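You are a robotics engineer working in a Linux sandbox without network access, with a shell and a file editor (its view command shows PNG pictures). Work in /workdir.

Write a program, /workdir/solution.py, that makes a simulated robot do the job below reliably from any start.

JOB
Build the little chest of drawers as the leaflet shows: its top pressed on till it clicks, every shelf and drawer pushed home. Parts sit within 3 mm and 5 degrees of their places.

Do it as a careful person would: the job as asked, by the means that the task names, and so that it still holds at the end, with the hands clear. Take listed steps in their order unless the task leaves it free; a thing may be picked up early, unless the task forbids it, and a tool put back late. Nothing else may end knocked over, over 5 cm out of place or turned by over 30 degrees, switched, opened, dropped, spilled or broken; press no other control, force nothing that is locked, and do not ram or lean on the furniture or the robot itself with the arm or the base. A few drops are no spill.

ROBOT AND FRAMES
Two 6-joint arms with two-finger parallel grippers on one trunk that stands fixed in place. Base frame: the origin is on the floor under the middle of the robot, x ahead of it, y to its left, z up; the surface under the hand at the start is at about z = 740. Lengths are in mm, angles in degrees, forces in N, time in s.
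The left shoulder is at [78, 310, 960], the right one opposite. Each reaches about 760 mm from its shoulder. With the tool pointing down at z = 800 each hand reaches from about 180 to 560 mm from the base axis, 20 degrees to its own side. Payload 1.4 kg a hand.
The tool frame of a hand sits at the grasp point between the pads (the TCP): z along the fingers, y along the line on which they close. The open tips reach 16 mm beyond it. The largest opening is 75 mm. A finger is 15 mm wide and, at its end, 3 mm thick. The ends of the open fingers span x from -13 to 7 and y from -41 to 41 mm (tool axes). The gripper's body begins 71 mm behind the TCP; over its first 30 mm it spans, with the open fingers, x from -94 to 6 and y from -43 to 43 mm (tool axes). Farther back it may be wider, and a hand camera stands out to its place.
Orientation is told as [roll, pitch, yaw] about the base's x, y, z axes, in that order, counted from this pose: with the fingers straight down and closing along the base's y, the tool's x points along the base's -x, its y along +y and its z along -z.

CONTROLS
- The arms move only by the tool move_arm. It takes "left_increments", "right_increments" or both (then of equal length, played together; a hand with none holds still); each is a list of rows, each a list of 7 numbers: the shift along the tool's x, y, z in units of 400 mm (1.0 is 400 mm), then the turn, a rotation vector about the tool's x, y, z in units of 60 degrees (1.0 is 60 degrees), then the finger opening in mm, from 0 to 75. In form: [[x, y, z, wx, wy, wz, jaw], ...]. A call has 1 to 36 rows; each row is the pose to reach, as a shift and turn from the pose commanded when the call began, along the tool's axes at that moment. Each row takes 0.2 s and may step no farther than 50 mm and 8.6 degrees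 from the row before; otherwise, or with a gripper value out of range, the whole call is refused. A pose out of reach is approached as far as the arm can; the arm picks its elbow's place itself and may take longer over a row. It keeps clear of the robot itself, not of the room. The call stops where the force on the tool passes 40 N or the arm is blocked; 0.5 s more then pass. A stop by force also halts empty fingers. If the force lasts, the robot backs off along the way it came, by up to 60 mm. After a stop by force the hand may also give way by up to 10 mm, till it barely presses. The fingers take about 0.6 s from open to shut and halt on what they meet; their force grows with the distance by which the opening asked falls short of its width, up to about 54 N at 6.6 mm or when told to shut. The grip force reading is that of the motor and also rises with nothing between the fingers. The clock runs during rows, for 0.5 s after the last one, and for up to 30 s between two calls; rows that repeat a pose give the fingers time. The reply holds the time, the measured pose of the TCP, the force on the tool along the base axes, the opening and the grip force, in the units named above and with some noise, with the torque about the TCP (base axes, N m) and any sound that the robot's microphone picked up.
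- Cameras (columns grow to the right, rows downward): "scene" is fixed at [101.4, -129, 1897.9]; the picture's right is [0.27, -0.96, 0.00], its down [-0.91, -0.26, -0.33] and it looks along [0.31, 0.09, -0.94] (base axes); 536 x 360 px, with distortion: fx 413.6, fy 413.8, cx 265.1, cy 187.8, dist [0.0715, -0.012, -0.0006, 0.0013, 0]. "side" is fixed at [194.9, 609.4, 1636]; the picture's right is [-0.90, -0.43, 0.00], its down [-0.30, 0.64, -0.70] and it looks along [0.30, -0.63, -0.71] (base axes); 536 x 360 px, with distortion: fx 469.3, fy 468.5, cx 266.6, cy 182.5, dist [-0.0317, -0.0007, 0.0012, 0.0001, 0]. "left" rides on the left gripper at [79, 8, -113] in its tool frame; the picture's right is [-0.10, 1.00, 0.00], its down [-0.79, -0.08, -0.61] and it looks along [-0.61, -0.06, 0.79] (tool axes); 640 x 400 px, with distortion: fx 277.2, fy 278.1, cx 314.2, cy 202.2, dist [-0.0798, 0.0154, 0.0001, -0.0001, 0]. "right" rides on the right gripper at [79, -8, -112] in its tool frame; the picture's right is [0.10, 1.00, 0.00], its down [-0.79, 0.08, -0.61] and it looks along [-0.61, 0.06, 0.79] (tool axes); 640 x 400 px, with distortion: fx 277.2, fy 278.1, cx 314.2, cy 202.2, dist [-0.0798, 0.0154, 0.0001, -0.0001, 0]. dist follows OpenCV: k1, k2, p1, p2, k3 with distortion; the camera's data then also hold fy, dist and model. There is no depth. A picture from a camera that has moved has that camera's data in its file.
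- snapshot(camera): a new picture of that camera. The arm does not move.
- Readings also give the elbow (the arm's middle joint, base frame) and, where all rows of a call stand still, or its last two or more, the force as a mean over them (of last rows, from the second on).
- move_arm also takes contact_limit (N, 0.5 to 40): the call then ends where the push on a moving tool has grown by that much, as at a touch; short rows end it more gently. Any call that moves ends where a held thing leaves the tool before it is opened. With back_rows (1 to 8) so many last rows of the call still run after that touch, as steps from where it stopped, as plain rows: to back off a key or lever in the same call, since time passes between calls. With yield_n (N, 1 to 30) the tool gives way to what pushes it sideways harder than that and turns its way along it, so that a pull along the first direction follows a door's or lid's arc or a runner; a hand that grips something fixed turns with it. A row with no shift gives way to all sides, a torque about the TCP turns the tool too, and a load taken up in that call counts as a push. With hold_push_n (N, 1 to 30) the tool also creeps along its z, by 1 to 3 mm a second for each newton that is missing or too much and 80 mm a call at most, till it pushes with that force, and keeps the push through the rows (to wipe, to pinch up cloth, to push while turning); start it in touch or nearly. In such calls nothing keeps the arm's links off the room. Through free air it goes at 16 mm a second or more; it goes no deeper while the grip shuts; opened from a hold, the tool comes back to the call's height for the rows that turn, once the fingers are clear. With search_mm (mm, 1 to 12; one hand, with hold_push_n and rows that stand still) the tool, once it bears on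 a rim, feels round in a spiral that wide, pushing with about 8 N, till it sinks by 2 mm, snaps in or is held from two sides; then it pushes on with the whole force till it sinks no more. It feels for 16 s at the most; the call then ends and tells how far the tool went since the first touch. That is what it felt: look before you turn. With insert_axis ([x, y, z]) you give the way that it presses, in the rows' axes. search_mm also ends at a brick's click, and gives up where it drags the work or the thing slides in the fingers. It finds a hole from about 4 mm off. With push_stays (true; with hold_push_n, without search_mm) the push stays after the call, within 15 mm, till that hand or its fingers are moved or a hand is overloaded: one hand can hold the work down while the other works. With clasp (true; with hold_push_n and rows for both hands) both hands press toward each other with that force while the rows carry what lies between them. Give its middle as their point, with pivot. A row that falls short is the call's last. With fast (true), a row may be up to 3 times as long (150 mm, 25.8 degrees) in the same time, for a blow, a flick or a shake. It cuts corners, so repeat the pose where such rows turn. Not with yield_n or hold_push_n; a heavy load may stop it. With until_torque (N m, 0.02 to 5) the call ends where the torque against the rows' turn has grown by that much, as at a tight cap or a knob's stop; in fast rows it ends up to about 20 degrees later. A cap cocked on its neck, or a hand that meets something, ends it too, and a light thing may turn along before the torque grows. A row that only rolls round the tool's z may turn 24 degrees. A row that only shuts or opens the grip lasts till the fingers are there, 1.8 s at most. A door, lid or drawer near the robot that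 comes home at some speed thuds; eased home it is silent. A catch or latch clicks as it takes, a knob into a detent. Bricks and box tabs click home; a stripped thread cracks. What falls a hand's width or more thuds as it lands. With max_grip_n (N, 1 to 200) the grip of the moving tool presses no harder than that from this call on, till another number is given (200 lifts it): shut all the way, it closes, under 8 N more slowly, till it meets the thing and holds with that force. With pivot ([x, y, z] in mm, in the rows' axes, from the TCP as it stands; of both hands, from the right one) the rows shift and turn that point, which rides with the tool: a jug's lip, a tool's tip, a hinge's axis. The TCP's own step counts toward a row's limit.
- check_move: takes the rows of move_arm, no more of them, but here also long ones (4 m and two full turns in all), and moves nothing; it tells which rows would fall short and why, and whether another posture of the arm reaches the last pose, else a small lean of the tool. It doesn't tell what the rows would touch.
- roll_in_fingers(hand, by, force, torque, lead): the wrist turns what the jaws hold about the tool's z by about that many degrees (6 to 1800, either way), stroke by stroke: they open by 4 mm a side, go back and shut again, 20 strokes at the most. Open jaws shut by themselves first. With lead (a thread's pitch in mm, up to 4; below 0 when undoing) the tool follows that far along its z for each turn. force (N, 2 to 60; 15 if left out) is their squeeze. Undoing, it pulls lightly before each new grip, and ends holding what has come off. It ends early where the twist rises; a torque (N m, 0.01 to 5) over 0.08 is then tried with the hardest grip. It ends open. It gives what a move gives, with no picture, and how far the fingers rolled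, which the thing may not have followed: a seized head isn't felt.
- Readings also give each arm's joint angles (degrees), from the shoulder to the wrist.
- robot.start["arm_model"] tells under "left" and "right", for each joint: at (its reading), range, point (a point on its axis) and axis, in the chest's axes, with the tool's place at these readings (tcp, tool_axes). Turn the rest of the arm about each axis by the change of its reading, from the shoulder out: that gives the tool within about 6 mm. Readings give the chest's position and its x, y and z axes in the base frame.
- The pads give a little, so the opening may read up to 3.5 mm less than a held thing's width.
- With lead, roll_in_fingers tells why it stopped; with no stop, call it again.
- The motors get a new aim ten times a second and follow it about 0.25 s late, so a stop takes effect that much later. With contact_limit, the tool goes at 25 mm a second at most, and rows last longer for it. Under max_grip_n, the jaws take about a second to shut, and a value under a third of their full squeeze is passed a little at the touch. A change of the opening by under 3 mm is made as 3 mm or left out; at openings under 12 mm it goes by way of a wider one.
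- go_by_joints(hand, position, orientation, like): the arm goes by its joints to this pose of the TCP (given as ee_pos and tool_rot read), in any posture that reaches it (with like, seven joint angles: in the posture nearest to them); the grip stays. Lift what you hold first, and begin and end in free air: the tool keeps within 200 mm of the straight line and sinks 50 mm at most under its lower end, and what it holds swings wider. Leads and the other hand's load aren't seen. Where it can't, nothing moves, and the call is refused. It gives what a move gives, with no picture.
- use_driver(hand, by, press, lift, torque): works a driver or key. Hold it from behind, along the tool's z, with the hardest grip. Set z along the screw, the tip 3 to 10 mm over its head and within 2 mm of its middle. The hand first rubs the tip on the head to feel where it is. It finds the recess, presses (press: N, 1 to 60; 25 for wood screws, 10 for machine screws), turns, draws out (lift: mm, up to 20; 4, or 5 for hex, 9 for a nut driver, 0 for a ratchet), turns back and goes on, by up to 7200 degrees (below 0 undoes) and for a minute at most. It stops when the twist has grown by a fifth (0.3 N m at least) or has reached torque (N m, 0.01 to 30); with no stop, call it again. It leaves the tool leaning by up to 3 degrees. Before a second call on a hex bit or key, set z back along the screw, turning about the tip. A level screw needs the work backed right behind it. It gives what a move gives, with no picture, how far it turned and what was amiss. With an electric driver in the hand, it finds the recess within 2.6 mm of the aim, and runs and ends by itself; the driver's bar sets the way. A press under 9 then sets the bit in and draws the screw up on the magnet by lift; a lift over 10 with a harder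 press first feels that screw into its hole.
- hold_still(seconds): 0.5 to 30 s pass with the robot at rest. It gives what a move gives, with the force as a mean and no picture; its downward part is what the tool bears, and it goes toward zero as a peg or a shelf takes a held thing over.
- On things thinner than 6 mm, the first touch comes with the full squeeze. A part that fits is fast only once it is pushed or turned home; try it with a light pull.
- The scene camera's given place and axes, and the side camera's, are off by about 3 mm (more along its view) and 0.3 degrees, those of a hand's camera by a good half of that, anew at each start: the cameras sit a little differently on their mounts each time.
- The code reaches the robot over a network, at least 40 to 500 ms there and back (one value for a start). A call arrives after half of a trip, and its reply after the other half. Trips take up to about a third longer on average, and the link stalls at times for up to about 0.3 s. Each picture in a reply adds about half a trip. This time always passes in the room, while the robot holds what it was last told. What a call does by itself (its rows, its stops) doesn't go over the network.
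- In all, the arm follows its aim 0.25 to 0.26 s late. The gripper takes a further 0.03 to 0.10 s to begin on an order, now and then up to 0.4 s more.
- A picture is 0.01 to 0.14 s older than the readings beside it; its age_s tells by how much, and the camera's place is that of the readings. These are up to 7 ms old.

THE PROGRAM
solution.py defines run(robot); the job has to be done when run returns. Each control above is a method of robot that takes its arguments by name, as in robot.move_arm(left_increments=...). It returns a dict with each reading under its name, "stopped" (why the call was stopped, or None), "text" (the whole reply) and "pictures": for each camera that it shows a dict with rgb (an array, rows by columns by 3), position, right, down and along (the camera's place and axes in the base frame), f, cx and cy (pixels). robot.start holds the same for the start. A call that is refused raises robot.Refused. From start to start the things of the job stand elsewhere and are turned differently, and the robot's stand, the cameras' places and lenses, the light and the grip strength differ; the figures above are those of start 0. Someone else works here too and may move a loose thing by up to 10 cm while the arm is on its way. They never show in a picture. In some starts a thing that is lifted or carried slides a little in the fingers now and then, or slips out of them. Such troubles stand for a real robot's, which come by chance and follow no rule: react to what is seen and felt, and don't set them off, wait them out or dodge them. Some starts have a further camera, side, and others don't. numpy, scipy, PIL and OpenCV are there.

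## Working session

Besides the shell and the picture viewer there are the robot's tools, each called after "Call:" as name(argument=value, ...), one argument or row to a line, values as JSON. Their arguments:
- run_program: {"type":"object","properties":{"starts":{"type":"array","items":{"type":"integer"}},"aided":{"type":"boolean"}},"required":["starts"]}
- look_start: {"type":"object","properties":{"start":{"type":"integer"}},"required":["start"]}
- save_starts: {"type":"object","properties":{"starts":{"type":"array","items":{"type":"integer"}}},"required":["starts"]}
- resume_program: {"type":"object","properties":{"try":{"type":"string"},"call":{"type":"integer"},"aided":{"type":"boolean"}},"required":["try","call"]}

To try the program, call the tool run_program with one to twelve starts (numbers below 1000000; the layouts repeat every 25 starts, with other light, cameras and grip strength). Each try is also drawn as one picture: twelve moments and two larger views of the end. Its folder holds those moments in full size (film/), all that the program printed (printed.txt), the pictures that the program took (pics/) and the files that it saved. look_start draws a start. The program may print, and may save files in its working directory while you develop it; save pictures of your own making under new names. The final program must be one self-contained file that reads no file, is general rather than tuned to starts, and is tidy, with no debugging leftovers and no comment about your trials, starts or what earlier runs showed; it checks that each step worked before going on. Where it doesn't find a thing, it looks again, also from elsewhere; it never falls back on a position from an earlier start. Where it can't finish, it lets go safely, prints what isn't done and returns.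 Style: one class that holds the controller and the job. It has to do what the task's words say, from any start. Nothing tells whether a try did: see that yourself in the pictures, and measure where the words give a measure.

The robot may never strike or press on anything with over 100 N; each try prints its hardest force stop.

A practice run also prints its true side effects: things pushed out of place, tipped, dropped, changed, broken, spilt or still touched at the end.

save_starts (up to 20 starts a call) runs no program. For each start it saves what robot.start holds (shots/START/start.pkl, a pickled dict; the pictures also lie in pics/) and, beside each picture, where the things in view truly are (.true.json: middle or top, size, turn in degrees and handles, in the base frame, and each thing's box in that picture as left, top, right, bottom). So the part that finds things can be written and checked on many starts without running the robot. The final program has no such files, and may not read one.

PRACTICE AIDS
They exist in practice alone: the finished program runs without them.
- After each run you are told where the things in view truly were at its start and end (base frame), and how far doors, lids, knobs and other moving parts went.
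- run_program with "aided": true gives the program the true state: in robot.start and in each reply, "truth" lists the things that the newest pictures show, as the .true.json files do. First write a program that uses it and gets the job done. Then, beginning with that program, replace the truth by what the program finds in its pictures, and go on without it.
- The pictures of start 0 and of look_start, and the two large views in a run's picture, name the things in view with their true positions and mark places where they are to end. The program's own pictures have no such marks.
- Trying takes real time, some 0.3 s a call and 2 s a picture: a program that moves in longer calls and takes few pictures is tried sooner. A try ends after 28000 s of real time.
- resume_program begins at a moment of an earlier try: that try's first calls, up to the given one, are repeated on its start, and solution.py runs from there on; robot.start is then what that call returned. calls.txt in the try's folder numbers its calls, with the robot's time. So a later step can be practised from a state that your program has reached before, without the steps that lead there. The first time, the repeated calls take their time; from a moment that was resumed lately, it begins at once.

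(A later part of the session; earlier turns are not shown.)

```bash
cd /workdir
cat s/a_geometry.py
```

```text
"""Builds the little chest of drawers with two arms, guided by the cameras on the hands.

One Kalman filter holds the pose of every part and the errors of both arms. Each picture updates
it by fitting the edges of the parts' models. Lengths are in mm. A part's frame has x toward the
back of the chest, y to the left and z up. A twist is (shift, rotation vector).
"""
from functools import cache
from itertools import product
from types import SimpleNamespace

import cv2
import numpy as np
from scipy.ndimage import gaussian_filter1d
from scipy.sparse.csgraph import dijkstra
from scipy.spatial import ConvexHull
from scipy.spatial.transform import Rotation

DEG = np.pi / 180
HANDS = ("left", "right")


# ---------------------------------------------------------------- poses

def pose(turn=np.eye(3), place=(0, 0, 0)):
    result = np.eye(4)
    result[:3, :3], result[:3, 3] = turn, place
    return result


def at(x=0, y=0, z=0, yaw=0, pitch=0, roll=0):
    return pose(Rotation.from_euler("xyz", [roll, pitch, yaw], degrees=True).as_matrix(), (x, y, z))


def tool_at(x, y, z, yaw=0, lean=0, roll=0):
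    """Tool pose with the fingers down, then leaning forward by lean."""
    return at(x, y, z, yaw, -lean, roll) @ np.diag([-1., 1, -1, 1])


def about(point, x=0, y=0, z=0, **angles):
    """A turn about a point, and a shift."""
    return at(*np.add(point, (x, y, z)), **angles) @ at(*np.negative(point))


def inv(frame):
    return pose(frame[:3, :3].T, -frame[:3, :3].T @ frame[:3, 3])


def apply(frame, points):
    return np.asarray(points, float) @ frame[:3, :3].T + frame[:3, 3]


def twisted(twist):
    return pose(cv2.Rodrigues(np.asarray(twist[3:], float))[0], twist[:3])


def rotvec(turn):
    return Rotation.from_matrix(turn).as_rotvec()


def skew(v):
    return np.array([[0, -v[2], v[1]], [v[2], 0, -v[0]], [-v[1], v[0], 0]])


def adjoint(frame):
    turn = frame[:3, :3]
    return np.block([[turn, skew(frame[:3, 3]) @ turn], [np.zeros((3, 3)), turn]])


def unit(v):
    return v / np.maximum(np.linalg.norm(v, axis=-1, keepdims=True), 1e-9)


def wrap(angle):
    return (angle + 180) % 360 - 180


def heading(frame):
    return np.arctan2(frame[1, 0], frame[0, 0]) / DEG


def apart(a, b):
    """Distance in mm and angle in degrees between two poses."""
    return np.linalg.norm(a[:3, 3] - b[:3, 3]), np.linalg.norm(rotvec(a[:3, :3].T @ b[:3, :3])) / DEG


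def between(a, b, share):
    turn = rotvec(a[:3, :3].T @ b[:3, :3])
    return pose(a[:3, :3] @ cv2.Rodrigues(turn * share)[0], a[:3, 3] + share * (b[:3, 3] - a[:3, 3]))


def eased(count):
    """Shares of a way, for rows that start and end gently."""
    shares = np.arange(1, count + 1) / count
    return shares - np.sin(2 * np.pi * shares) / (8 * np.pi)


def jostled(frames, shift, turn, random):
    """Each pose shifted and turned at random, by about so many mm and degrees along the base's axes."""
    result, size = frames.copy(), random.uniform(.3, 1.3, (len(frames), 1))
    turns = Rotation.from_rotvec(size * random.normal(0, turn, (len(frames), 3)), degrees=True)
    result[:, :3, :3] = turns.as_matrix() @ frames[:, :3, :3]
    result[:, :3, 3] += size * random.normal(0, shift, (len(frames), 3))
    return result


def root(covariance):
    values, vectors = np.linalg.eigh(covariance)
    return vectors * np.sqrt(np.maximum(values, 0))


# ---------------------------------------------------------------- shapes

def box(x0, x1, y0, y1, z0, z1):
    return np.array(list(product((x0, x1), (y0, y1), (z0, z1))), float)


def make_shape(pieces, plain=()):
    """A union of convex pieces. The plain pieces hide things but give no edges to fit."""
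    planes, lines = [], []
    for number, corners in enumerate([*pieces, *plain]):
        faces = np.unique(ConvexHull(corners).equations.round(6), axis=0)
        planes.append(faces)
        touch = np.abs(corners @ faces[:, :3].T + faces[:, 3]) < 1e-3
        if number < len(pieces):
            lines += [(corners[i], corners[j]) for i in range(len(corners)) for j in range(i)
                      if (touch[i] & touch[j]).sum() >= 2]
    most = max(map(len, planes))
    corners = np.vstack([*pieces, *plain])
    shape = SimpleNamespace(low=corners.min(0), high=corners.max(0), corners=corners,
                            planes=np.array([np.vstack([f] + [f[:1]] * (most - len(f))) for f in planes]))
    shape.edges = outer_edges(shape, lines)
    return shape


def outside(shape, points):
    """How far points lie outside a shape (a lower bound); below zero inside it."""
    normals = shape.planes[..., :3].reshape(-1, 3)
    depth = (points @ normals.T).reshape(points.shape[:-1] + shape.planes.shape[:2]) + shape.planes[..., 3]
    return depth.max(-1).min(-1)


def outer_edges(shape, lines):
    """Of the pieces' edges, the stretches that are creases of the whole shape."""
    angles = (np.arange(24) + .37) * np.pi / 12
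    found = {}
    for a, b in lines:
        along = unit(b - a)
        along = along * np.sign(along[np.argmax(np.abs(along))])
        foot = a - (a @ along) * along
        across = unit(np.cross(along, np.eye(3)[np.argmin(np.abs(along))]))
        ring = .2 * (np.outer(np.cos(angles), across) + np.outer(np.sin(angles), np.cross(along, across)))
        cuts = np.unique(np.clip(shape.corners @ along, *sorted((a @ along, b @ along))).round(3))
        filled = (outside(shape, foot + ((cuts[1:] + cuts[:-1]) / 2)[:, None, None] * along + ring) < 0).sum(1)
        spans = found.setdefault(tuple(np.r_[along, foot].round(2)), (along, foot, []))[2]
        spans += [(s, e) for s, e, count in zip(cuts, cuts[1:], filled) if count % 12]
    edges = []
    for along, foot, spans in found.values():
        joined = []
        for start, end in sorted(spans):
            if joined and start < joined[-1][1] + .01:
                joined[-1][1] = max(end, joined[-1][1])
            else:
                joined.append([start, end])
        edges += [(foot + s * along, foot + e * along) for s, e in joined if e - s > 2.4]
    return np.array(edges).reshape(-1, 2, 3)


def first_hit(shape, origin, rays, grow):
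    """Where each ray origin + t * ray enters the shape; infinite where it misses."""
    result = np.full(len(rays), np.inf)
    with np.errstate(divide="ignore", invalid="ignore"):
        t0, t1 = (shape.low - grow - origin) / rays, (shape.high + grow - origin) / rays
        near = np.flatnonzero(np.minimum(t0, t1).max(1) < np.maximum(t0, t1).min(1))
        if len(near):
            normals = shape.planes[..., :3]
            slope = (rays[near] @ normals.reshape(-1, 3).T).reshape(len(near), *normals.shape[:2])
            t = -(normals @ origin + shape.planes[..., 3] - grow) / slope
            enter, leave = np.where(slope < 0, t, -np.inf).max(2), np.where(slope >= 0, t, np.inf).min(2)
            result[near] = np.where((enter < leave) & (leave > 0), enter, np.inf).min(1)
    return result


# ---------------------------------------------------------------- the kit

PITCH = 66.          # from the divider's middle to a side's
PLINTH_HEIGHT = 24.
PANEL_HEIGHT = 130.6  # between the shoulders
GROOVES = (39.2, 84.7)
GROOVE_WIDTH, GROOVE_DEPTH = 7.2, 3.8
BACK_GROOVE = (58., 65.2)
BOARD_TOP = 749.
RACK_HEIGHT, RAIL_HEIGHT = 22., 9.
LANE = -105.  # the line along the board that keeps clear of both the chest and the table's edge


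def mortised(half_x, z0, z1):
    ys = [-84, *[y + side * 6.4 for y in (-PITCH, 0, PITCH) for side in (-1, 1)], 84]
    webs = [box(-32.5, 32.5, y0, y1, z0, z1) for y0, y1 in zip(ys[::2], ys[1::2])]
    return [box(-half_x, -32.5, -84, 84, z0, z1), box(32.5, half_x, -84, 84, z0, z1), *webs]


def panel(left, right):
    """An upright, its origin at the lower shoulder; left and right tell which faces have grooves."""
    thick = (-5.75, 5.75)  # as the rounded edges look
    thin = (thick[0] + GROOVE_DEPTH * right, thick[1] - GROOVE_DEPTH * left)
    zs = [0, *[z + w for z in GROOVES for w in (0, GROOVE_WIDTH)], PANEL_HEIGHT]
    pieces = [box(-57.8, BACK_GROOVE[0], *(thin if i % 2 else thick), zs[i], zs[i + 1]) for i in range(5)]
    if left != right:
        pieces += [box(*BACK_GROOVE, *thin, 0, PANEL_HEIGHT), box(BACK_GROOVE[1], 69.8, *thick, 0, PANEL_HEIGHT)]
    top = PANEL_HEIGHT + 12.8
    return pieces + [np.vstack([box(-32, 32, *thick, -17, 0), box(-30, 30, -4, 4, -20, -20)[::2]]),
                     np.vstack([box(-32, 32, *thick, PANEL_HEIGHT, top - 6.5), box(-29, 29, -3, 3, top, top)[::2]])]


def peg(x0, x1, radius, z):
    return np.array([(x, radius * np.cos(a), z + radius * np.sin(a))
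                     for x in (x0, x1) for a in np.arange(8) * np.pi / 4])


SHAPES = {
    "board": make_shape([box(-170, 170, -440, 440, -9, 0), box(12.3, 160, 271.5, 436.5, 0, RACK_HEIGHT),
                         *[box(x - 5, x + 5, 105, 436.5, 0, RAIL_HEIGHT) for x in (-125, -55)]]),
    "plinth": make_shape([*mortised(74, 3, PLINTH_HEIGHT), box(-74, 74, -84, 84, 0, 3)]),
    "top": make_shape([*mortised(70, 0, 12), box(-7.8, 7.8, -47, 47, 31.5, 43.4),
                       *[box(-7, 7, y - 5, y + 5, 12, 31.5) for y in (-36, 36)]]),
    "left side": make_shape(panel(False, True)),
    "divider": make_shape(panel(True, True)),
    "right side": make_shape(panel(True, False)),
    "back": make_shape([box(-3, 3, -63.1, 63.1, .3, 129.6)]),
    "shelf": make_shape([box(-58, 58, -30, 30, 0, 6)]),
    "drawer": make_shape([box(-57.3, 57.3, -26, 26, 0, 4), *[box(-57.3, 57.3, *y, 4, 38) for y in ((-26, -22.5), (22.5, 26))],
                          box(-57.3, -50.3, -22.5, 22.5, 4, 38), box(53.2, 57.3, -22.5, 22.5, 4, 38)],
                         [peg(-65, -57, 4, 19), peg(-73, -65, 8, 19)]),
}
DRAWER_BOX = make_shape([], [box(-57, 57, -26, 26, 0, 38)])
KNOB = np.array([(x, 8 * np.cos(a), 19 + 8 * np.sin(a)) for x in (-72.5, -65.5) for a in np.arange(12) * np.pi / 6])
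DRAWER_RIM = np.vstack([np.linspace((-50.3, -22.5, 38), (53.2, -22.5, 38), 9), [(53.2, 0, 38)],
                        np.linspace((53.2, 22.5, 38), (-50.3, 22.5, 38), 9), [(-50.3, 0, 38)]])
# Beside the board the hands keep out of the leaflet behind it and the boxes to its right.
SURROUNDINGS = make_shape([], [np.vstack([box(205, 600, -300, 380, -9, -9), box(340, 600, -300, 380, 380, 380)]),
                               box(-300, 400, -900, -580, -9, 70)])
RACK_SLOTS = {"right side": at(85, 290, RACK_HEIGHT), "divider": at(85, 334, RACK_HEIGHT),
              "left side": at(85, 378, RACK_HEIGHT), "back": at(85, 417, 6, 90)}
WEIGHTS = {"plinth": 3.5, "top": 1.9, "left side": 1.4, "right side": 1.4, "divider": 1.25, "back": .65, "shelf": .25,
           "drawer": .45}
HANDLE_SPOTS = {"plinth": box(-4, 4, -33, 33, PLINTH_HEIGHT, PLINTH_HEIGHT), "top": box(-3, 3, -33, 33, 43.4, 43.4)}
UPRIGHTS = ("right side", "divider", "left side")
FACING = {"top": -70, "shelf": -20, "back": 90}  # the headings at which these symmetric parts are best regarded
FACE_HEIGHT = {"board": 0, "plinth": PLINTH_HEIGHT, "top": 12, "shelf": 6, "drawer": 38}

# Places over the board (x, y, z, yaw, lean, roll) from which each hand looks at it.
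TOURS = {
    "left": [(-150, 280, 250, -5, 10, 0), (-130, 390, 200, -45, 30, 0), (-80, 270, 250, -80, 15, 12),
             (-130, 240, 140, -40, 45, 15), (-160, 170, 160, 30, 20, -12), (-30, 170, 230, -20, 35, -10),
             (-120, 150, 150, -65, 25, -10)],
    "right": [(-140, -100, 250, 10, 10, 0), (-130, -300, 190, 45, 25, 0), (-40, -280, 200, -45, 5, 10),
              (-30, -220, 170, 0, 12, -10), (-140, 0, 160, -45, 12, 0), (-110, 60, 170, 15, 35, 12),
              (-20, -30, 230, 70, 30, -12)],
}


def grips(opening, width, tools, worth=1):
    """Tool poses in a part's frame, the better ones first, with the jaws' opening and the width that they shut on."""
    return [SimpleNamespace(tool=tool, opening=opening, width=width, worth=worth) for tool in tools]


TOP_GRIPS = grips(40, 16, [tool_at(0, 0, 39, yaw, lean) for lean in (15, 25, 35, 45, 0) for yaw in (90, -90)])
PLINTH_GRIPS = grips(60, 53, [tool_at(0, y, PLINTH_HEIGHT + 3, yaw, lean)
                              for lean in (10, 0, 20) for y in (-33, 33) for yaw in (0, 180)])
UPRIGHT_GRIPS = grips(32, 12, [tool_at(-46, 0, 70, 0, lean) for lean in (50, 45, 55)])
BACK_GRIPS = grips(40, 6, [tool_at(0, -35, 122, 90, lean) for lean in (64, 60, 68)])
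# The hand that fits a part, and its grips for that.
FITTING_GRIPS = {"top": ("right", TOP_GRIPS), "back": ("right", BACK_GRIPS),
                 **dict.fromkeys(UPRIGHTS, ("left", UPRIGHT_GRIPS)),
                 "shelf": ("left", grips(74, 60, [tool_at(-55, 0, 13, 0, lean) for lean in (32, 26, 20)])),
                 "drawer": ("left", grips(72, 52, [tool_at(-47, 0, 28, 0, lean) for lean in (42, 35, 28)]))}
MOVING_GRIPS = {
    "top": TOP_GRIPS,
    "back": grips(30, 6, [tool_at(0, 52, 65, -90, lean) for lean in (55, 50, 60)]),
    "shelf": grips(74, 60, [tool_at(x, 0, 14, yaw, lean) for lean in (5, 20) for x in (-10, 0) for yaw in (0, 180)]),
    "drawer": [*grips(72, 52, [at(yaw=yaw) @ tool_at(x, 0, 31, 0, lean)
                               for x in (0, -30, 30) for lean in (10, 25, 40, -5) for yaw in (0, 180)]),
               *grips(28, 3.5, [tool_at(x, y, 35, yaw, lean)
                                for x in (0, -25, 25) for y in (-24.2, 24.2) for lean in (10, 25) for yaw in (0, 180)]),
               *grips(30, 4, [tool_at(55.2, 0, 36, yaw, lean) for lean in (10, 25, 40) for yaw in (90, -90)])],
}
# Where else a part may be pinched: the axis and width, the jaws' opening, how far the tips reach past, and the points.
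PINCHES = {
    "top": [("z", 12, 36, 14, [*product((-58, 58), (-40, 0, 40), [6]), *product((-45, 45), (-72, 72), [6])])],
    "back": [("x", 6, 30, 12, [*product([0], (-52, 52), (12, 65, 118)), (0, 0, 12), (0, 0, 118)])],
    **dict.fromkeys(UPRIGHTS, [("x", 64, 75, 6, [(0, 0, -11), (0, 0, 141)]),
                               ("y", 12, 36, 12, [*product((-44, 44), [0], (16, 65, 114)), (0, 0, 0), (0, 0, 126)])]),
    "shelf": [*[("y", 60, opening, 3.5, [*product((-45, -20, 0, 20, 45), [0], [3])]) for opening in (74, 66)],
              ("z", 6, 30, 12, [(-46, 0, 3), (46, 0, 3), (0, -18, 3), (0, 18, 3)])],
    "drawer": [("y", 52, 72, 10, [*product((-40, 0, 40), [0], (12, 26))]),
               ("z", 38, 60, 14, [*product((-35, 0, 35), (-24, 24), [19])]),
               ("y", 3.5, 28, 8, [*product((-30, 30), (-24.2, 24.2), [30])]),
               ("x", 4, 30, 8, [*product([55.2], (-6, 6), [30])])],
}
# Places on the board where a part may be laid to be gripped anew.
STAGES = {**{kind: [slot] for kind, slot in RACK_SLOTS.items()},
          "top": [at(-90, v, RAIL_HEIGHT + 6, -90) for v in (271, 228, 185, 160)],
          "shelf": [at(36, v, RACK_HEIGHT) for v in (312, 356, 398)],
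          "drawer": [at(u, v, RAIL_HEIGHT, yaw) for u, yaw in ((-90, -35), (-80, -45), (-90, 35), (-90, 145), (-90, 215))
                     for v in range(165, 380, 40)]}
SPARE_PLACES = [at(u, v, 0, yaw) for v in range(260, -380, -60) for u in (-80, 0, 80) for yaw in range(-180, 180, 45)]


def entry(way, standoff, tips, goal, within, fits, sway, stops, wiggle=None):
    """How a part goes into its seat, all in the seat's frame.

    The stops are poses with the rows to each. The part is looked over at a standoff from the first stop,
    and then its first tip is lined up at that stop to within so many mm.
    The part has entered once all tips lie where the goal puts them, but for the mm of fits. A part with a
    wiggle is then fed on as far as the hand has room. Sway and wiggle hold x, y, z and yaw.
    """
    return SimpleNamespace(way=np.array(way, float), standoff=standoff, tips=tips, goal=goal, within=within, fits=fits,
                           sway=sway, stops=stops, wiggle=wiggle)


def back_stop(x, y, z, roll):
    return about((0, 63.5, 0), x, y, z, roll=roll)


def upright_stop(x, z, pitch):
    return about((30, 0, -20), x, 0, z, pitch=pitch)


def shelf_stop(x, y, yaw):
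    return about((58, 30, 3), x, y, yaw=yaw)


def drawer_entry(before, at_edge, after, pitch):
    """The heights lay the drawer against the plinth, the shelf under it or the top."""
    stops = [(-137, -4, before, 1, 1), (-122, -4, before, 1, 5), (-119, -4, at_edge, 1, 4), (-108.5, -4, at_edge, 1, 7),
             (-107, 3, after, 1, 9), (-104, 2.5, after, .4, 7), (-98, 0, 0, 0, 4)]
    return entry((1, 0, 0), (-22, 0, 15), [(57, 0, 0)], at(-98), (3, 1.5, 1.5), (8, 5, 6), (0, 1, 1, 0),
                 [(about((57, 26, 0), x, y, z, yaw=-8 * tilt, pitch=pitch * tilt), rows) for x, y, z, tilt, rows in stops],
                 (0, 0, 0, 0))


# The arms are too soft to hit a slot blindly. So one corner leads, is laid against a wall, and the rest follows.
UPRIGHT_ENTRY = entry((0, 0, -1), (0, 0, 70), [(30, 0, -20), (-30, 0, -20)], at(z=6), (4, 1.3, 2.5), (2.5, 2.5, 11.8),
                      (0, 1.8, 0, .8),
                      [(upright_stop(-12, 24, 5), 1), (upright_stop(-12, 20, 5), 3), (upright_stop(-12, 14.5, 5), 9),
                       (upright_stop(0, 13, 4), 8), (upright_stop(0, 11, 0), 6), (at(-3, 0, 6), 5)])
TOP_ENTRY = entry((0, 0, -1), (0, 0, 22), [(0, 0, 0)], at(), (1.5, 1.5, 3), (2.5, 2.5, 7), (1.5, 1.5, 0, 0),
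                  [(at(z=18), 1), (at(z=13), 3), (at(0, -2, 6), 14), (at(0, -3, -3), 5)])
BACK_ENTRY = entry((0, 0, -1), (0, 0, 22), [(0, 63, 0), (0, -63, 0)], at(-1, 0, 105), (1.2, 2, 3), (5, 4, 12), (2.5, 0, 0, 0),
                   [(back_stop(2.5, -9, 135, -10), 1), (back_stop(2.5, -9, 115, -10), 8), (back_stop(-1.5, -9, 115, -10), 4),
                    (back_stop(-1, -1.5, 115, -10), 12), (back_stop(-1, 2, 113, -5), 8), (at(-.5, 1.5, 111), 6),
                    (at(-.5, -1.5, 109), 10), (at(-1, 0, 105), 6)], (2, 0, 0, 1.2))
SHELF_ENTRY = entry((1, 0, 0), (-22, 0, 10), [(58, 0, 3)], at(-99), (3, 1.5, 1.5), (8, 2.5, 2.5), (0, 0, 2.5, 0),
                    [(shelf_stop(-122, -8, -10), 1), (shelf_stop(-109, -8, -10), 5), (shelf_stop(-108.5, 3, -10), 14),
                     (shelf_stop(-106, 3, -5), 6), (at(-103, 1.5), 8), (at(-99), 3)], (0, 0, 0, 0))
DRAWER_ENTRIES = {"blue": drawer_entry(4, -2, -2, 2), "yellow": drawer_entry(4, 4, -2.5, -8),
                  "red": drawer_entry(-3, 3.5, 2, -4)}
DRAWER_FLOORS = {"blue": 0, "yellow": GROOVES[0] + 6, "red": GROOVES[1] + 6}
BACK_SEAT, TOP_SEAT = at(np.mean(BACK_GROOVE), 0, PLINTH_HEIGHT), at(z=PLINTH_HEIGHT + PANEL_HEIGHT)
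WORK_POSES = {  # in the chest's frame
    "left": [*[tool_at(-46, y, z, 0, 50) for y in (-66, 66) for z in (94, 134)],
             *[tool_at(x, y, z, 0, lean) for x in (-72, -170) for y in (-33, 33) for z, lean in ((48, 62), (122, 72))],
             *[tool_at(x, y, z, 0, 35) for x in (-105, -190) for y in (-33, 33) for z in (52, 144)]],
    "right": [BACK_SEAT @ at(z=22) @ BACK_ENTRY.stops[0][0] @ BACK_GRIPS[0].tool, tool_at(0, 0, 217, 90, 45)],
}


def pusher(kind, seat):
    """The tool's pose, seen from a shelf or drawer, with the fingertips on its front and the hand clear of the top."""
    high = seat[2, 3] > 100
    height = 3 if kind == "shelf" else 9 if high else 25
    return tool_at(-SHAPES[kind].high[0], 0, height, 0, 72 if high else 62) @ at(8, 0, -16)


# The hand in its tool frame; a finger's y counts from its pad.
EYE, GAZE = np.array([79, 0, -113]), np.array([-.31, 0, .95])  # the camera and its freest line of sight
FINGER = make_shape([], [np.array([[8, 0, 15], [-8, 0, 16], [-52, 0, -46], [-92, 0, -68], [12, 0, -75], [8, 3.5, 15],
                                   [-8, 3.5, 16], [7, 14.5, -29], [7, 24, -52], [7, 25, -70], [-60, 25, -70.]])])
FINGER_EDGE = np.vstack([np.linspace((8, 0, 15), (-8, 0, 16), 20), np.linspace((-8, 0, 16), (-20, 0, -1), 20)])
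PALM_BOXES = [(-98, 12, -49, 49, -125, -63), (-82, -6, -38, 38, -215, -125), (-10, 96, -23, 23, -133, -97),
              (-94, -70, -44, 44, -63, -53)]
PALM = make_shape([], [box(*sides) for sides in PALM_BOXES])
HAND_BODY = make_shape([], [box(-94, 10, -46, 46, -125, -66), box(-80, -8, -36, 36, -215, -125)])
LINK = make_shape([], [box(-45, 45, -45, 45, -45, 45)])
STAND = make_shape([], [box(-100, 160, -490, 490, 760, 848)])  # the beam that carries the arms


def finger_frames(gap):
    return [at(y=gap / 2), at(y=-gap / 2) @ np.diag([1., -1, 1, 1])]


def skin(shape, spacing):
    """Points spread over the edges and faces of a shape's pieces."""
    a, b = np.triu_indices(len(shape.corners), 1)
    share = np.linspace(0, 1, 25)[:, None, None]
    points = (shape.corners[a] * share + shape.corners[b] * (1 - share)).reshape(-1, 3)
    points = np.vstack([shape.corners, points[np.abs(outside(shape, points)) < .01]])
    _, first = np.unique((points / spacing).round(), axis=0, return_index=True)
    return np.unique(np.vstack([shape.corners, points[first]]), axis=0)


def lattice(sides, spacing):
    return np.array(list(product(*[np.linspace(a, b, int((b - a) / spacing) + 2) for a, b in zip(sides[::2], sides[1::2])])))


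FINGER_SKIN, PALM_SKIN = skin(FINGER, 9), np.vstack([lattice(sides, 14) for sides in PALM_BOXES])
PALM_SKIN = PALM_SKIN[outside(PALM, PALM_SKIN) > -.01]
HAND_RIM = np.vstack([*[apply(frame, skin(FINGER, 30)) for frame in finger_frames(75)],
                      *[lattice(sides, 60) for sides in PALM_BOXES[:2]]])
SKINS = {kind: skin(shape, 25) for kind, shape in SHAPES.items()}
RESTS = np.array([at(), at(roll=180), at(roll=90), at(roll=-90), at(pitch=90), at(pitch=-90)])  # each face down in turn
FLIPS = np.array([at(), at(yaw=180), at(roll=180), at(pitch=180)])


def middle(kind):
    return (SHAPES[kind].edges.min((0, 1)) + SHAPES[kind].edges.max((0, 1))) / 2


def holder(thing):
    return thing.parent if hasattr(thing.parent, "hand") else None


def seen_before(thing):
    return bool(thing.local[2, 3] > 100)


def backed_off(kind, tools, way):
    """Gripping poses, drawn back: upward where the fingers reach down beside a part on the board, else along the fingers."""
    upward = (kind in FACE_HEIGHT) & (np.abs(tools[..., 2, 1]) < .3) & (tools[..., 2, 2] < -.6) & (tools[..., 2, 3] < 840)
    return np.where(upward[..., None, None], at(z=way) @ tools, tools @ at(z=-way))


def hand_points(gap):
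    return np.vstack([apply(frame, FINGER_SKIN) for frame in finger_frames(gap)] + [PALM_SKIN])


def hands_apart(tool, opening, grip):
    """The room between a hand that holds a part and another one that comes for it with a grip."""
    points = np.vstack([apply(inv(tool) @ grip.tool @ at(z=-way), hand_points(grip.opening)) for way in (0, 30)])
    fingers = [outside(FINGER, apply(inv(frame), points)).min() for frame in finger_frames(opening)]
    return min(outside(PALM, points).min(), *fingers)


@cache
def all_grips(kind):
    """The usual grips for moving a part, and pinches from all sides from which the hand has room."""
    found = list(MOVING_GRIPS.get(kind, []))
    for axis, width, opening, past, points in PINCHES[kind]:
        turned = {"x": at(yaw=90), "y": at(), "z": at(roll=90)}[axis]
        swept = np.vstack([hand_points(opening) - (0, 0, way) for way in (0, 15)])
        tools = [at(*point) @ turned @ tool_at(0, 0, 0, yaw, lean) @ at(z=past - 16)
                 for point in points for yaw in (0, 180) for lean in range(-180, 180, 15)]
        found += grips(opening, width, [tool for tool in tools if outside(SHAPES[kind], apply(tool, swept)).min() > 1.5], .4)
    return found
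```

```bash
cd /workdir && cat s/d_seeing.py
```

```text
    # ------------------------------------------------------------ the filter

    def add_state(self, spread):
        first = len(self.covariance)
        self.covariance = np.pad(self.covariance, (0, len(spread)))
        self.covariance[first:, first:] = np.diag(np.square(spread))
        return slice(first, first + len(spread))

    def add_thing(self, kind, colour="wood"):
        thing = SimpleNamespace(kind=kind, colour=colour, shape=SHAPES[kind], parent=None, local=np.eye(4),
                                block=self.add_state(np.zeros(6)), known=False, firm=False, guided=False, fallen=False,
                                tumbled=False, shown=0, support=0, knob=0)
        self.things.append(thing)
        return thing

    def place(self, node):
        """The pose of a thing, a tool or the fixed camera in the base frame."""
        if node is None:
            return np.eye(4)
        return self.tool(node) if hasattr(node, "hand") else self.place(node.parent) @ node.local

    def sensitivity(self, node):
        """How the filter's states move a thing or tool, as a twist in the base frame."""
        result = np.zeros((6, len(self.covariance)))
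        if hasattr(node, "hand"):
            _, points, axes = forward(node, node.joints + joint_errors(node, node.joints))
            turns = adjoint(base_error(node)) @ np.c_[np.cross(points, axes), axes].T
            result[:, node.block] = np.c_[adjoint(pose(place=node.lines[0, :3, 0]))[:, :5], turns,
                                          turns * gravity_torques(node, node.joints), turns * node.backlash, turns,
                                          np.zeros((6, 6))]
        elif node is not None:
            result[:, node.block] = adjoint(self.place(node))
            result += self.sensitivity(node.parent)
        return result

    def camera(self, name):
        """The true pose of a camera and its sensitivity."""
        if name == "scene":
            return self.place(self.scene), self.sensitivity(self.scene)
        arm = self.arms[HANDS.index(name)]
        frame, effect = self.tool(arm) @ arm.mount @ twisted(arm.errors[MOUNT]), self.sensitivity(arm)
        effect[:, arm.block][:, MOUNT] = adjoint(frame)
        return frame, effect

    def shift(self, change):
        for arm in self.arms:
            arm.errors = arm.errors + change[arm.block]
        for node in (self.scene, *self.things):
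            node.local = node.local @ twisted(change[node.block])

    def belief(self):
        return ([arm.errors.copy() for arm in self.arms], [node.local for node in (self.scene, *self.things)],
                self.covariance.copy(), [(thing.shown, thing.support) for thing in self.things])

    def restore(self, belief):
        for arm, errors in zip(self.arms, belief[0]):
            arm.errors = errors.copy()
        for node, local in zip((self.scene, *self.things), belief[1]):
            node.local = local
        self.covariance = belief[2].copy()
        for thing, marks in zip(self.things, belief[3]):
            thing.shown, thing.support = marks

    def loosen(self, thing, shift, turn, axes=np.eye(4)):
        """Allows that a thing has moved by about so many mm and degrees, along axes given in its own frame."""
        spread = adjoint(axes) * np.r_[np.ones(3) * shift, np.ones(3) * turn * DEG]
        self.covariance[thing.block, thing.block] += spread @ spread.T

    def let_move(self, thing, shift, turn):
        """A held thing may slide in the plane of the pads, any other one on its support."""
        if holder(thing):
            self.loosen(thing, shift * np.array([1, .1, 1]), turn * np.array([.2, 1, .2]), inv(thing.local))
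        else:
            self.loosen(thing, shift * np.array([1, 1, .05]), turn * np.array([.05, .05, 1]),
                        pose(self.place(thing)[:3, :3].T))

    def put(self, thing, parent, local, shift, turn):
        thing.parent, thing.local, thing.known, thing.guided = parent, local, not thing.fallen, False
        self.covariance[thing.block] = self.covariance[:, thing.block] = 0
        self.loosen(thing, shift, turn)

    def doubt(self, frame, effect):
        """The spread in mm of points around a frame."""
        local = adjoint(inv(frame)) @ effect * np.array([1, 1, 1, 60, 60, 60])[:, None]
        return np.sqrt(np.trace(local @ self.covariance @ local.T))

    # ------------------------------------------------------------ seeing

    def tracked(self):
        return [thing for thing in self.things if thing.known and getattr(thing.parent, "known", True)]

    def solids(self, view, without=None):
        """Shape, pose and margin of all that can hide something."""
        found = [(thing.shape, self.place(thing), -.03) for thing in self.tracked() if thing is not without]
        found.append((STAND, np.eye(4), 3))
        for arm in self.arms:
            tool = self.tool(arm)
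            found += [(HAND_BODY, tool, 2), *[(FINGER, tool @ frame, 1.5) for frame in finger_frames(arm.gap)]]
            if view.name != arm.hand:
                found += [(LINK, at(*centre), 0) for centre in self.arm_balls(arm, arm.joints)[:6]]
        return found

    def unhidden(self, eye, points, solids):
        rays, clear = points.reshape(-1, 3) - eye, np.ones(points[..., 0].size, bool)
        ends = 1 - .3 / np.linalg.norm(rays, axis=1)
        for shape, frame, margin in solids:
            clear[clear] = first_hit(shape, apply(inv(frame), eye), rays[clear] @ frame[:3, :3], margin) > ends[clear]
        return clear.reshape(points.shape[:-1])

    def stretches(self, view, group):
        """Short visible stretches of the things' edges, and how the states move them across the picture."""
        camera, camera_effect = self.camera(view.name)
        edges = np.vstack([apply(inv(camera) @ self.place(thing), thing.shape.edges) for thing in group])
        owners = np.repeat(np.arange(len(group)), [len(thing.shape.edges) for thing in group])
        length = np.minimum(np.linalg.norm(np.diff(pixels(view, edges), axis=1)[:, 0], axis=1) / 9, 50)
        counts = np.where(length > .4, np.maximum(length.round(), 1), 0).astype(int)
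        edge = np.repeat(np.arange(len(edges)), counts)
        rank = np.arange(len(edge)) - np.repeat(np.cumsum(counts) - counts, counts)
        share = (rank[:, None] + (.12, .88)) / counts[edge, None]
        depth = np.maximum(edges[edge, :, 2], 40)
        share = (share * depth[:, :1] / (share * depth[:, :1] + (1 - share) * depth[:, 1:]))[..., None]
        ends = edges[edge, :1] * (1 - share) + edges[edge, 1:] * share
        seen = in_picture(view, ends).all(1)
        seen[seen] = self.unhidden(camera[:3, 3], apply(camera, ends[seen]), self.solids(view)).all(1)
        edge, ends = edge[seen], ends[seen]
        uv, middle = pixels(view, ends), ends.mean(1)
        normal = unit(uv[:, 1] - uv[:, 0]) @ [[0, 1], [-1, 0]]
        nudged = pixels(view, middle[:, None] + .05 * camera[:3, :3]) - pixels(view, middle)[:, None]
        slope = (nudged * normal[:, None]).sum(2) / .05
        rows = np.c_[slope, np.cross(apply(camera, middle), slope)]
        effect = np.zeros((len(edge), len(self.covariance)))
        variance = (.35 ** 2 + .2 ** 2 * (slope ** 2).sum(1)) * np.maximum(np.bincount(edge)[edge] / 3, 1)
        for number, thing in enumerate(group):
            mine = owners[edge] == number
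            effect[mine] = rows[mine] @ (self.sensitivity(thing) - camera_effect)
            if getattr(thing.parent, "hand", None) == view.name:
                variance[mine] *= 3  # the same view again and again
        return SimpleNamespace(uv=uv, owner=owners[edge], effect=effect, variance=variance)

    def update(self, view, group):
        """Fits a group of things to a picture. Gives the share of edges that fit, or None if too few show."""
        factor = root(self.covariance)
        total, spread = np.zeros(len(factor)), 1.3
        seen = self.stretches(view, group)
        while len(seen.uv) >= 10:
            effect = seen.effect @ factor
            wander = spread * np.percentile(np.linalg.norm(effect, axis=1), 80)
            if wander < 1.2:
                break
            squares, ways = np.linalg.eigh(effect.T @ effect / len(effect))
            ways = ways.T[-int(np.clip((spread ** 2 * squares > .25).sum(), 1, 7)):]
            contrast = edge_profiles(view, seen.uv, int(min(3 * wander + 3, 50)))
            step = best_shift(contrast, effect @ ways.T, spread, np.clip(wander / 5, .5, 3), self.random) @ ways
            self.shift(factor @ step)
            total, spread = total + step, spread * .3
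            seen = self.stretches(view, group)
        for reach in (3, 2):
            if reach == 2:
                seen = self.stretches(view, group)
            if len(seen.uv) < 10:
                return None
            effect, step = seen.effect @ factor, np.zeros(len(factor))
            offsets, trust = nearest_peaks(edge_profiles(view, seen.uv, reach), reach)
            for scale in (.5, .35, .3, .3):
                weights = trust / (1 + ((offsets - effect @ step) / (scale * reach)) ** 2) ** 2 / seen.variance
                information = np.eye(len(factor)) + effect.T @ (effect * weights[:, None])
                step = np.linalg.solve(information, effect.T @ (weights * offsets) - total)
            self.shift(factor @ step)
            total = total + step
        self.covariance = factor @ np.linalg.solve(information, factor.T)
        fits = trust * np.exp(-(offsets - effect @ step) ** 2)
        for number, thing in enumerate(group):
            mine = seen.owner == number
            thing.shown, thing.support = mine.sum(), fits[mine].sum() / max(mine.sum(), 1)
        return fits.mean()

    def fit(self, view, group, enough=.35, tries=2):
        """Keeps the best of a few updates if enough edges bear it out. Either way each thing is marked with its support."""
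        for thing in group:
            thing.shown = thing.support = 0
        before, results = self.belief(), []
        for _ in range(tries):
            self.restore(before)
            support = self.update(view, group)
            if support is not None:
                results.append((support, self.belief()))
            if support is None or support > enough + .2:
                break
        support, after = max(results, key=lambda result: result[0], default=(0, before))
        self.restore(after if support > enough else (*before[:3], after[3]))
        return support > enough

    def snapshot(self, name):
        view = make_view(name, self.robot.snapshot(camera=name)["pictures"][name])
        if name in HANDS:
            arm = self.arms[HANDS.index(name)]
            self.sense(arm, view.given @ inv(arm.mount), arm.joints)
        return view

    def family(self, thing):
        return [thing] + [other for other in self.things if other.parent is thing and other.known]

    def look(self, arm):
        """Takes a picture and fits first the things that are known best, then the others one by one."""
        view, known = self.snapshot(arm.hand), self.tracked()
        for thing in self.things:
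            thing.shown = thing.support = 0
        limit = max(1.5, self.doubt(*self.camera(arm.hand)))
        for thing in known:
            if holder(thing):
                self.let_move(thing, .2, .25)
            elif thing is not self.board:
                self.loosen(thing, .04, .03)
            thing.firm = self.doubt(self.place(thing), self.sensitivity(thing) - self.sensitivity(thing.parent)) < limit
        firm = [thing for thing in known if thing.firm and getattr(thing.parent, "firm", True)]
        view.trusted = self.fit(view, firm, tries=2 + 2 * (limit > 8)) or limit < 4
        if view.trusted:
            self.check_board(view)
            for thing in known:
                if not thing.firm:
                    self.fit(view, [thing] + [child for child in self.family(thing) if child.firm and child is not thing])
            for thing in known:
                if thing is not self.board and not hasattr(thing.parent, "kind") and not thing.guided:
                    self.check(view, thing)
                if thing.kind == "drawer" and thing.known and thing.parent is not self.plinth and not thing.guided:
                    self.find_knob(view, thing)
                    if thing.tumbled:
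                        self.find_opening(view, thing)
        return view

    def colours(self, view, thing, points):
        """The colours at the visible ones of these points of a thing."""
        camera = self.camera(view.name)[0]
        points = apply(self.place(thing), points)
        local = apply(inv(camera), points)
        seen = in_picture(view, local) & self.unhidden(camera[:3, 3], points, self.solids(view))
        return sample(view.rgb, pixels(view, local[None]))[0, seen]

    def agreement(self, thing):
        """How many stretches of edge the last fit showed of a thing and its parts, and the share that fitted."""
        shown = sum(member.shown for member in self.family(thing))
        return shown, sum(member.shown * member.support for member in self.family(thing)) / max(shown, 1)

    def check_board(self, view):
        """The other poses count from the board's, so it is moved only if it fits clearly better elsewhere."""
        shown, support = self.agreement(self.board)
        if shown > 100 and support < .45:
            before = self.belief()
            self.let_move(self.board, 5, .4)
            if not self.fit(view, self.family(self.board), support + .1, 3):
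                self.restore(before)

    def check(self, view, thing):
        """Follows a thing that fits badly: first near its old place, then farther off, then tilted or slid in the fingers."""
        shown, support = self.agreement(thing)
        camera, frame = self.camera(view.name)[0], self.place(thing)
        if holder(thing):
            across = abs(unit(frame[:3, 3] - camera[:3, 3]) @ self.tool(thing.parent)[:3, 1])
            in_sight = thing.kind in FACE_HEIGHT or across > .4
        else:
            in_sight = shown > 60 if len(self.family(thing)) > 1 else from_above(camera, frame[:3, 3])
        if shown <= 20 or support >= .5 or not in_sight or any(other.fallen for other in self.things):
            return
        before, results = self.belief(), []
        doubtful = support < .4 if holder(thing) else thing.kind == "drawer" and shown > 50
        for scale, anyhow in ((1, False), (3, False), (1, True))[:2 + doubtful if holder(thing) or shown > 35 else 1]:
            if anyhow and holder(thing):
                thing.local = inv(self.tool(thing.parent)) @ self.slid_pose(thing, view)
            elif anyhow:
                self.loosen(thing, 2, 8)
            self.let_move(thing, 3 * scale, 2.5 * scale)
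            if self.fit(view, self.family(thing), max(support + .15, .5 if holder(thing) else .55 if anyhow else .42), 3):
                results.append((np.prod(self.agreement(thing)), self.belief()))
            self.restore(before)
            if results and (support >= .4 or not holder(thing)):
                break
        fitting, belief = max(results, key=lambda result: result[0], default=(0, before))
        if fitting > 1.2 * shown * support + 5:
            self.restore(belief)
        elif support < .25 and not holder(thing):
            thing.known = False
            self.search(view, thing)

    def find_opening(self, view, drawer):
        """A drawer's outline fits either way up. Its frame is turned over if a close view shows the rim on the other face."""
        camera, frame = self.camera(view.name)[0], self.place(drawer)
        eye = apply(inv(frame), camera[:3, 3]) - middle("drawer")
        flip = about(middle("drawer"), roll=180)
        rim = apply(frame if eye[2] > 0 else frame @ flip, np.stack([DRAWER_RIM, np.roll(DRAWER_RIM, 1, 0)], 1))
        local, facing = apply(inv(camera), rim), (abs(eye[2]) - 19) / np.linalg.norm(eye)
        seen = (in_picture(view, local) & self.unhidden(camera[:3, 3], rim, self.solids(view, drawer))).all(1)
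        if drawer.support > .28 and seen.sum() > 9 and facing > .25 and np.linalg.norm(eye) < 170 + 200 * facing:
            contrast = edge_profiles(view, pixels(view, local[seen]), 1).max(1)
            score = np.mean(contrast / (contrast + .05))
            if score < .5 if eye[2] > 0 else score > .7:
                self.put(drawer, drawer.parent, drawer.local @ flip, 1, 1)

    def find_knob(self, view, drawer):
        """Weighs at which end of a drawer the knob's outline shows, and turns the drawer's frame to suit."""
        camera, frame = self.camera(view.name)[0], self.place(drawer)
        solids = self.solids(view, drawer) + [(DRAWER_BOX, frame, 0)]
        for sign in (1, -1) * int(drawer.shown > 25 and drawer.support > .4):
            points = apply(frame, KNOB * (sign, 1, 1))
            local = apply(inv(camera), points)
            if in_picture(view, local).all():
                uv = pixels(view, local)
                hull = ConvexHull(uv).vertices
                ring = np.c_[hull, np.roll(hull, -1)]
                ring = ring[self.unhidden(camera[:3, 3], points[ring], solids).all(1)]
                if len(ring) >= 7:
                    drawer.knob += sign * outline_evidence(view, uv[ring], np.ptp(uv, axis=0).max())
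        if drawer.knob < 0:
            self.put(drawer, drawer.parent, drawer.local @ at(yaw=180), (1, 1, .5), 1)
        drawer.knob = min(abs(drawer.knob), 3)

    def candidates(self, view, kind, colour, centre, span, level, yaws, step=2.):
        """Likely poses of a part that stands on this level, found in a plan view of its upper face."""
        camera = self.camera(view.name)[0]
        xs, ys = (np.arange(c - s, c + s, step) for c, s in zip(centre, span))
        grid = np.stack(np.meshgrid(xs, ys, [level + FACE_HEIGHT[kind]], indexing="ij"), -1)[:, :, 0]
        local = apply(inv(camera), grid)
        solids = [] if kind == "board" else self.solids(view)
        clear = self.unhidden(camera[:3, 3], grid[::3, ::3] - (0, 0, 1), solids).repeat(3, 0).repeat(3, 1)
        valid = in_picture(view, local) & clear[:len(xs), :len(ys)] & from_above(camera, grid, .45)
        uv = pixels(view, local)
        tensor = cv2.GaussianBlur(edge_tensor(sample(view.channels, uv)), None, .8)
        maps = (np.dstack([tensor, colour_match(sample(view.rgb, uv), colour)]) * valid[..., None]).astype(np.float32)
        scores = []
        for yaw in yaws:
            template, (high, wide) = face_template(kind, yaw, step)
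            padded = np.pad(maps, ((high, high), (wide, wide), (0, 0)))
            scores.append(cv2.matchTemplate(padded, template, cv2.TM_CCORR))
        scores, found = np.array(scores), []
        for _ in range(5):
            k, i, j = np.unravel_index(scores.argmax(), scores.shape)
            found.append((scores[k, i, j], at(xs[i], ys[j], level, yaws[k])))
            scores[:, max(i - 5, 0):i + 6, max(j - 5, 0):j + 6] = -1
        return found

    def guesses(self, view, thing):
        """Level poses that a lost thing may have: near its last place or, if new or told by its colour, anywhere."""
        last = thing.local
        if thing is self.plinth and len(self.family(thing)) > 1:
            shifts = sorted(product(range(-100, 101, 25), repeat=2), key=np.linalg.norm)[:57]
            marked = self.top if self.top.parent is thing else thing
            seat = np.eye(4) if marked is thing else marked.local
            found = self.candidates(view, marked.kind, marked.colour, last[:2, 3], (200, 200),
                                    BOARD_TOP + seat[2, 3], heading(last) + np.arange(-88, 90, 4))
            return [(frame @ inv(seat), 3) for _, frame in found] + [(last @ at(*shift), 9) for shift in shifts]
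        if thing.kind not in FACE_HEIGHT:
            return [(last, 3), (last, 8)]
        regions = [(last[:2, 3], (200, 200), last[2, 3])] * seen_before(thing)
        if thing.kind == "drawer" or not regions:
            regions.append((self.board.local[:2, 3], (260, 540), BOARD_TOP + RAIL_HEIGHT * (thing.kind == "shelf")))
        found = [guess for region in regions
                 for guess in self.candidates(view, thing.kind, thing.colour, *region, np.arange(-90, 90, 4))]
        return [(last, 2)] * seen_before(thing) + [
            (frame, 2.5) for score, frame in found if score > .5 and not self.overlaps(thing, frame)
            and self.clearance(SKINS[thing.kind], frame[None], self.things, 9)[0] > 0]

    def search(self, view, thing):
        """Looks for a lost thing that stands level, or for a drawer also tilted."""
        if thing.fallen:
            return False
        before, results = self.belief(), []
        for frame, spread in self.guesses(view, thing):
            self.put(thing, None, frame, .3, .2)
            self.let_move(thing, spread, min(spread, 6))
            fitted = self.fit(view, self.family(thing), .5 if thing.kind == "drawer" and view.name in HANDS else .42)
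            if not fitted and thing.kind == "drawer" and thing.support > .25:
                self.loosen(thing, 2, 8)
                fitted = self.fit(view, [thing], .58, 3)
            if fitted and self.handle_agrees(view, thing):
                shown, support = self.agreement(thing)
                if shown > 15 * min(len(self.family(thing)), 4):
                    results.append((support, self.belief()))
            thing.known = False
            self.restore(before)
        if results:
            self.restore(max(results, key=lambda result: result[0])[1])
            thing.known, thing.knob = True, 0
            self.loosen(thing, 1, 1)
            self.let_move(thing, 2, 2)
            if thing.kind == "drawer":
                self.find_knob(view, thing)
        return thing.known

    def handle_agrees(self, view, thing):
        """The top and the plinth look alike but for the top's dark handle."""
        if thing.kind not in HANDLE_SPOTS or len(self.family(thing)) > 1:
            return True
        height = FACE_HEIGHT[thing.kind]
        handle = self.colours(view, thing, HANDLE_SPOTS[thing.kind])
        face = self.colours(view, thing, box(-55, 55, -45, 45, height, height))
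        return min(len(handle), len(face)) > 3 and (handle[:, 1].mean() < .85 * face[:, 1].mean()) == (thing is self.top)

    def overlaps(self, thing, frame):
        points = apply(frame, self.random.uniform(thing.shape.low, thing.shape.high, (60, 3)))
        for other in self.things:
            if other.known and other is not thing and other is not self.board and other.parent is not thing:
                local = apply(inv(self.place(other)), points)
                if ((local > other.shape.low) & (local < other.shape.high)).all(1).mean() > .15:
                    return True
        return False

    def search_all(self, view):
        missed = set()
        for thing in self.things:
            if not (thing.known or thing.fallen or (thing.kind, thing.colour) in missed or self.search(view, thing)):
                missed.add((thing.kind, thing.colour))

    def with_clues(self, view, thing):
        """Adds to a view its edges and a thing's colour where the other things don't explain them, and their depth."""
        view.camera = camera = self.camera(view.name)[0]
        grid = np.stack(np.meshgrid(*[np.arange(.5, size, 2) for size in view.size]), -1)
        flat = cv2.undistortPoints(((grid - view.centre) / view.focal).reshape(-1, 1, 2), np.eye(3), view.dist)
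        rays = np.c_[flat[:, 0], np.ones(len(flat))] @ camera[:3, :3].T
        depths = np.array([np.full(len(rays), 5000.)] + [
            first_hit(shape, apply(inv(frame), camera[:3, 3]), rays @ frame[:3, :3], margin)
            for shape, frame, margin in self.solids(view, thing)])
        surfaces = 2 * depths.argmin(0) + (camera[2, 3] + depths.min(0) * rays[:, 2] > BOARD_TOP + 5)
        depth, surfaces = (image.reshape(grid.shape[:2]).repeat(2, 0).repeat(2, 1) for image in (depths.min(0), surfaces))
        colour = colour_match(view.rgb, thing.colour) if thing.colour else np.zeros(depth.shape)
        alike = np.isin(surfaces, [surface for surface in np.unique(surfaces) if (colour[surfaces == surface] > 0).mean() > .6])
        colour[(cv2.dilate((alike | (surfaces < 2)).astype(np.uint8), np.ones((5, 5))) > 0) & (colour > 0)] = 0
        ends = self.stretches(view, [other for other in self.tracked() if other is not thing]).uv
        fresh = np.ones(depth.shape, np.uint8)
        cv2.polylines(fresh, (ends + .2 * (ends - ends[:, ::-1])).round().astype(np.int32), False, 0, 3)
        view.clues = np.dstack([edge_tensor(view.channels) * fresh[..., None], colour, depth]).astype(np.float32)
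        return view

    def climb(self, kind, views, frames, vary):
        """The pose that the views bear out best. Guesses at a part's middle climb side by side; the worst drop out."""
        broods = frames[:, None]
        for blur, kept in zip(np.geomspace(7, .7, 16), np.geomspace(len(frames) / 60, 4, 16).astype(int)):
            scores = sum(evidence(kind, broods.reshape(-1, 4, 4), view, blur) for view in views).reshape(broods.shape[:2])
            best = broods[np.arange(len(broods)), scores.argmax(1)][np.argsort(-scores.max(1))[:kept]]
            broods = vary(best.repeat(min(len(frames) // 4 // kept, 200), 0), blur).reshape(kept, -1, 4, 4)
            broods[:, 0] = best
        return best[0] @ at(*-middle(kind))

    def slid_pose(self, thing, view):
        """Where a view shows a held thing that may have slid and swung downward between the pads."""
        pads, centre = self.tool(thing.parent) @ at(z=8), at(*middle(thing.kind))
        start = self.place(thing) @ centre

        def possible(frames):
            gripped = np.linalg.solve(frames @ inv(centre), pads[:, 3])[:, :3]
            beyond = np.maximum(thing.shape.low - gripped, gripped - thing.shape.high).max(1)
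            rises = (frames[:, :3, 3] - start[:3, 3]) @ np.c_[start[:3, 2], (0, 0, 1)]
            slides = np.linalg.norm(gripped - apply(centre @ inv(start), pads[:3, 3]), axis=1)
            return (slides < 80) & (beyond < 20) & (rises.min(1) < 15)

        def vary(frames, size):
            moved = pads @ jostled(inv(pads) @ frames, (1.2 * size, 0, 1.2 * size), (0, size, 0), self.random)
            return np.where(possible(moved)[:, None, None], moved, frames)

        frames = pads @ jostled(np.array([np.eye(4)] * 15000), (30, 0, 30), (0, 35, 0), self.random) @ inv(pads) @ start
        return self.climb(thing.kind, [self.with_clues(view, thing)], frames[np.argsort(~possible(frames))[:4000]], vary)

    def fallen_pose(self, thing, views, centre):
        """Where the views show a thing that lies anyhow on the others, around a centre."""
        above = np.r_[centre, 1e5]
        rays = np.c_[np.array(list(product(range(-300, 301, 3), repeat=2))), np.full(201 ** 2, BOARD_TOP - 9 - 1e5)]
        shares = np.min([first_hit(other.shape, apply(inv(self.place(other)), above), rays @ self.place(other)[:3, :3], -1)
                         for other in self.tracked()], 0, initial=1)
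        ground = (1e5 + shares * rays[:, 2] + 1).reshape(201, 201)

        def vary(frames, size):
            frames = jostled(frames, 1.2 * size, 1.5 * min(size, 15), self.random)
            frames[::5] = frames[::5] @ FLIPS[self.random.integers(4, size=len(frames[::5]))]
            if size > 1.6:
                points = (SKINS[thing.kind] - middle(thing.kind)) @ frames[:, :3, :3].transpose(0, 2, 1)
                cells = np.clip((points[..., :2] + frames[:, None, :2, 3] - centre) / 3 + 100.5, 0, 200).astype(int)
                frames[:, 2, 3] = (ground[cells[..., 0], cells[..., 1]] - points[..., 2]).max(1)
            return frames

        frames = np.array([at(*centre, yaw=yaw) for yaw in range(0, 360, 3)] * 100)
        frames = frames @ RESTS[self.random.choice(6, len(frames), p=(.35, .15, .15, .15, .1, .1))]
        frames[::4] = pose(thing.local[:3, :3], np.r_[centre, 0])
        return self.climb(thing.kind, views, vary(frames, 50), vary)

    def find_board(self):
        """Finds the parts board and what lies on it in the fixed camera's picture."""
        view = self.snapshot("scene")
        self.covariance[self.scene.block, self.scene.block] *= 1e-4
        before, results = self.belief(), []
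        kit = [self.board, *self.uprights, self.back]
        for score, frame in self.candidates(view, "board", "brown", (450, -150), (400, 750), BOARD_TOP,
                                            np.arange(-15, 16, 1.5), 4.):
            self.restore(before)
            self.put(self.board, None, frame, (6, 6, 0), (0, 0, 1))
            for thing in kit[1:]:
                self.put(thing, self.board, RACK_SLOTS[thing.kind], 0, 0)
            self.fit(view, kit, 0)
            results.append((score + self.board.support + np.mean([thing.support for thing in self.uprights]), self.belief()))
        self.restore(max(results, key=lambda result: result[0])[1])
        if self.board.support < .3:
            raise RuntimeError("the parts board was not found")
        self.put(self.board, None, self.board.local, 0, 0)
        self.loosen(self.scene, 1, .1)
        for thing in self.uprights:
            self.loosen(thing, .3, .3)
        self.loosen(self.back, (.5, 1.5, .5), (.5, 3, .5))
        self.search_all(view)
```

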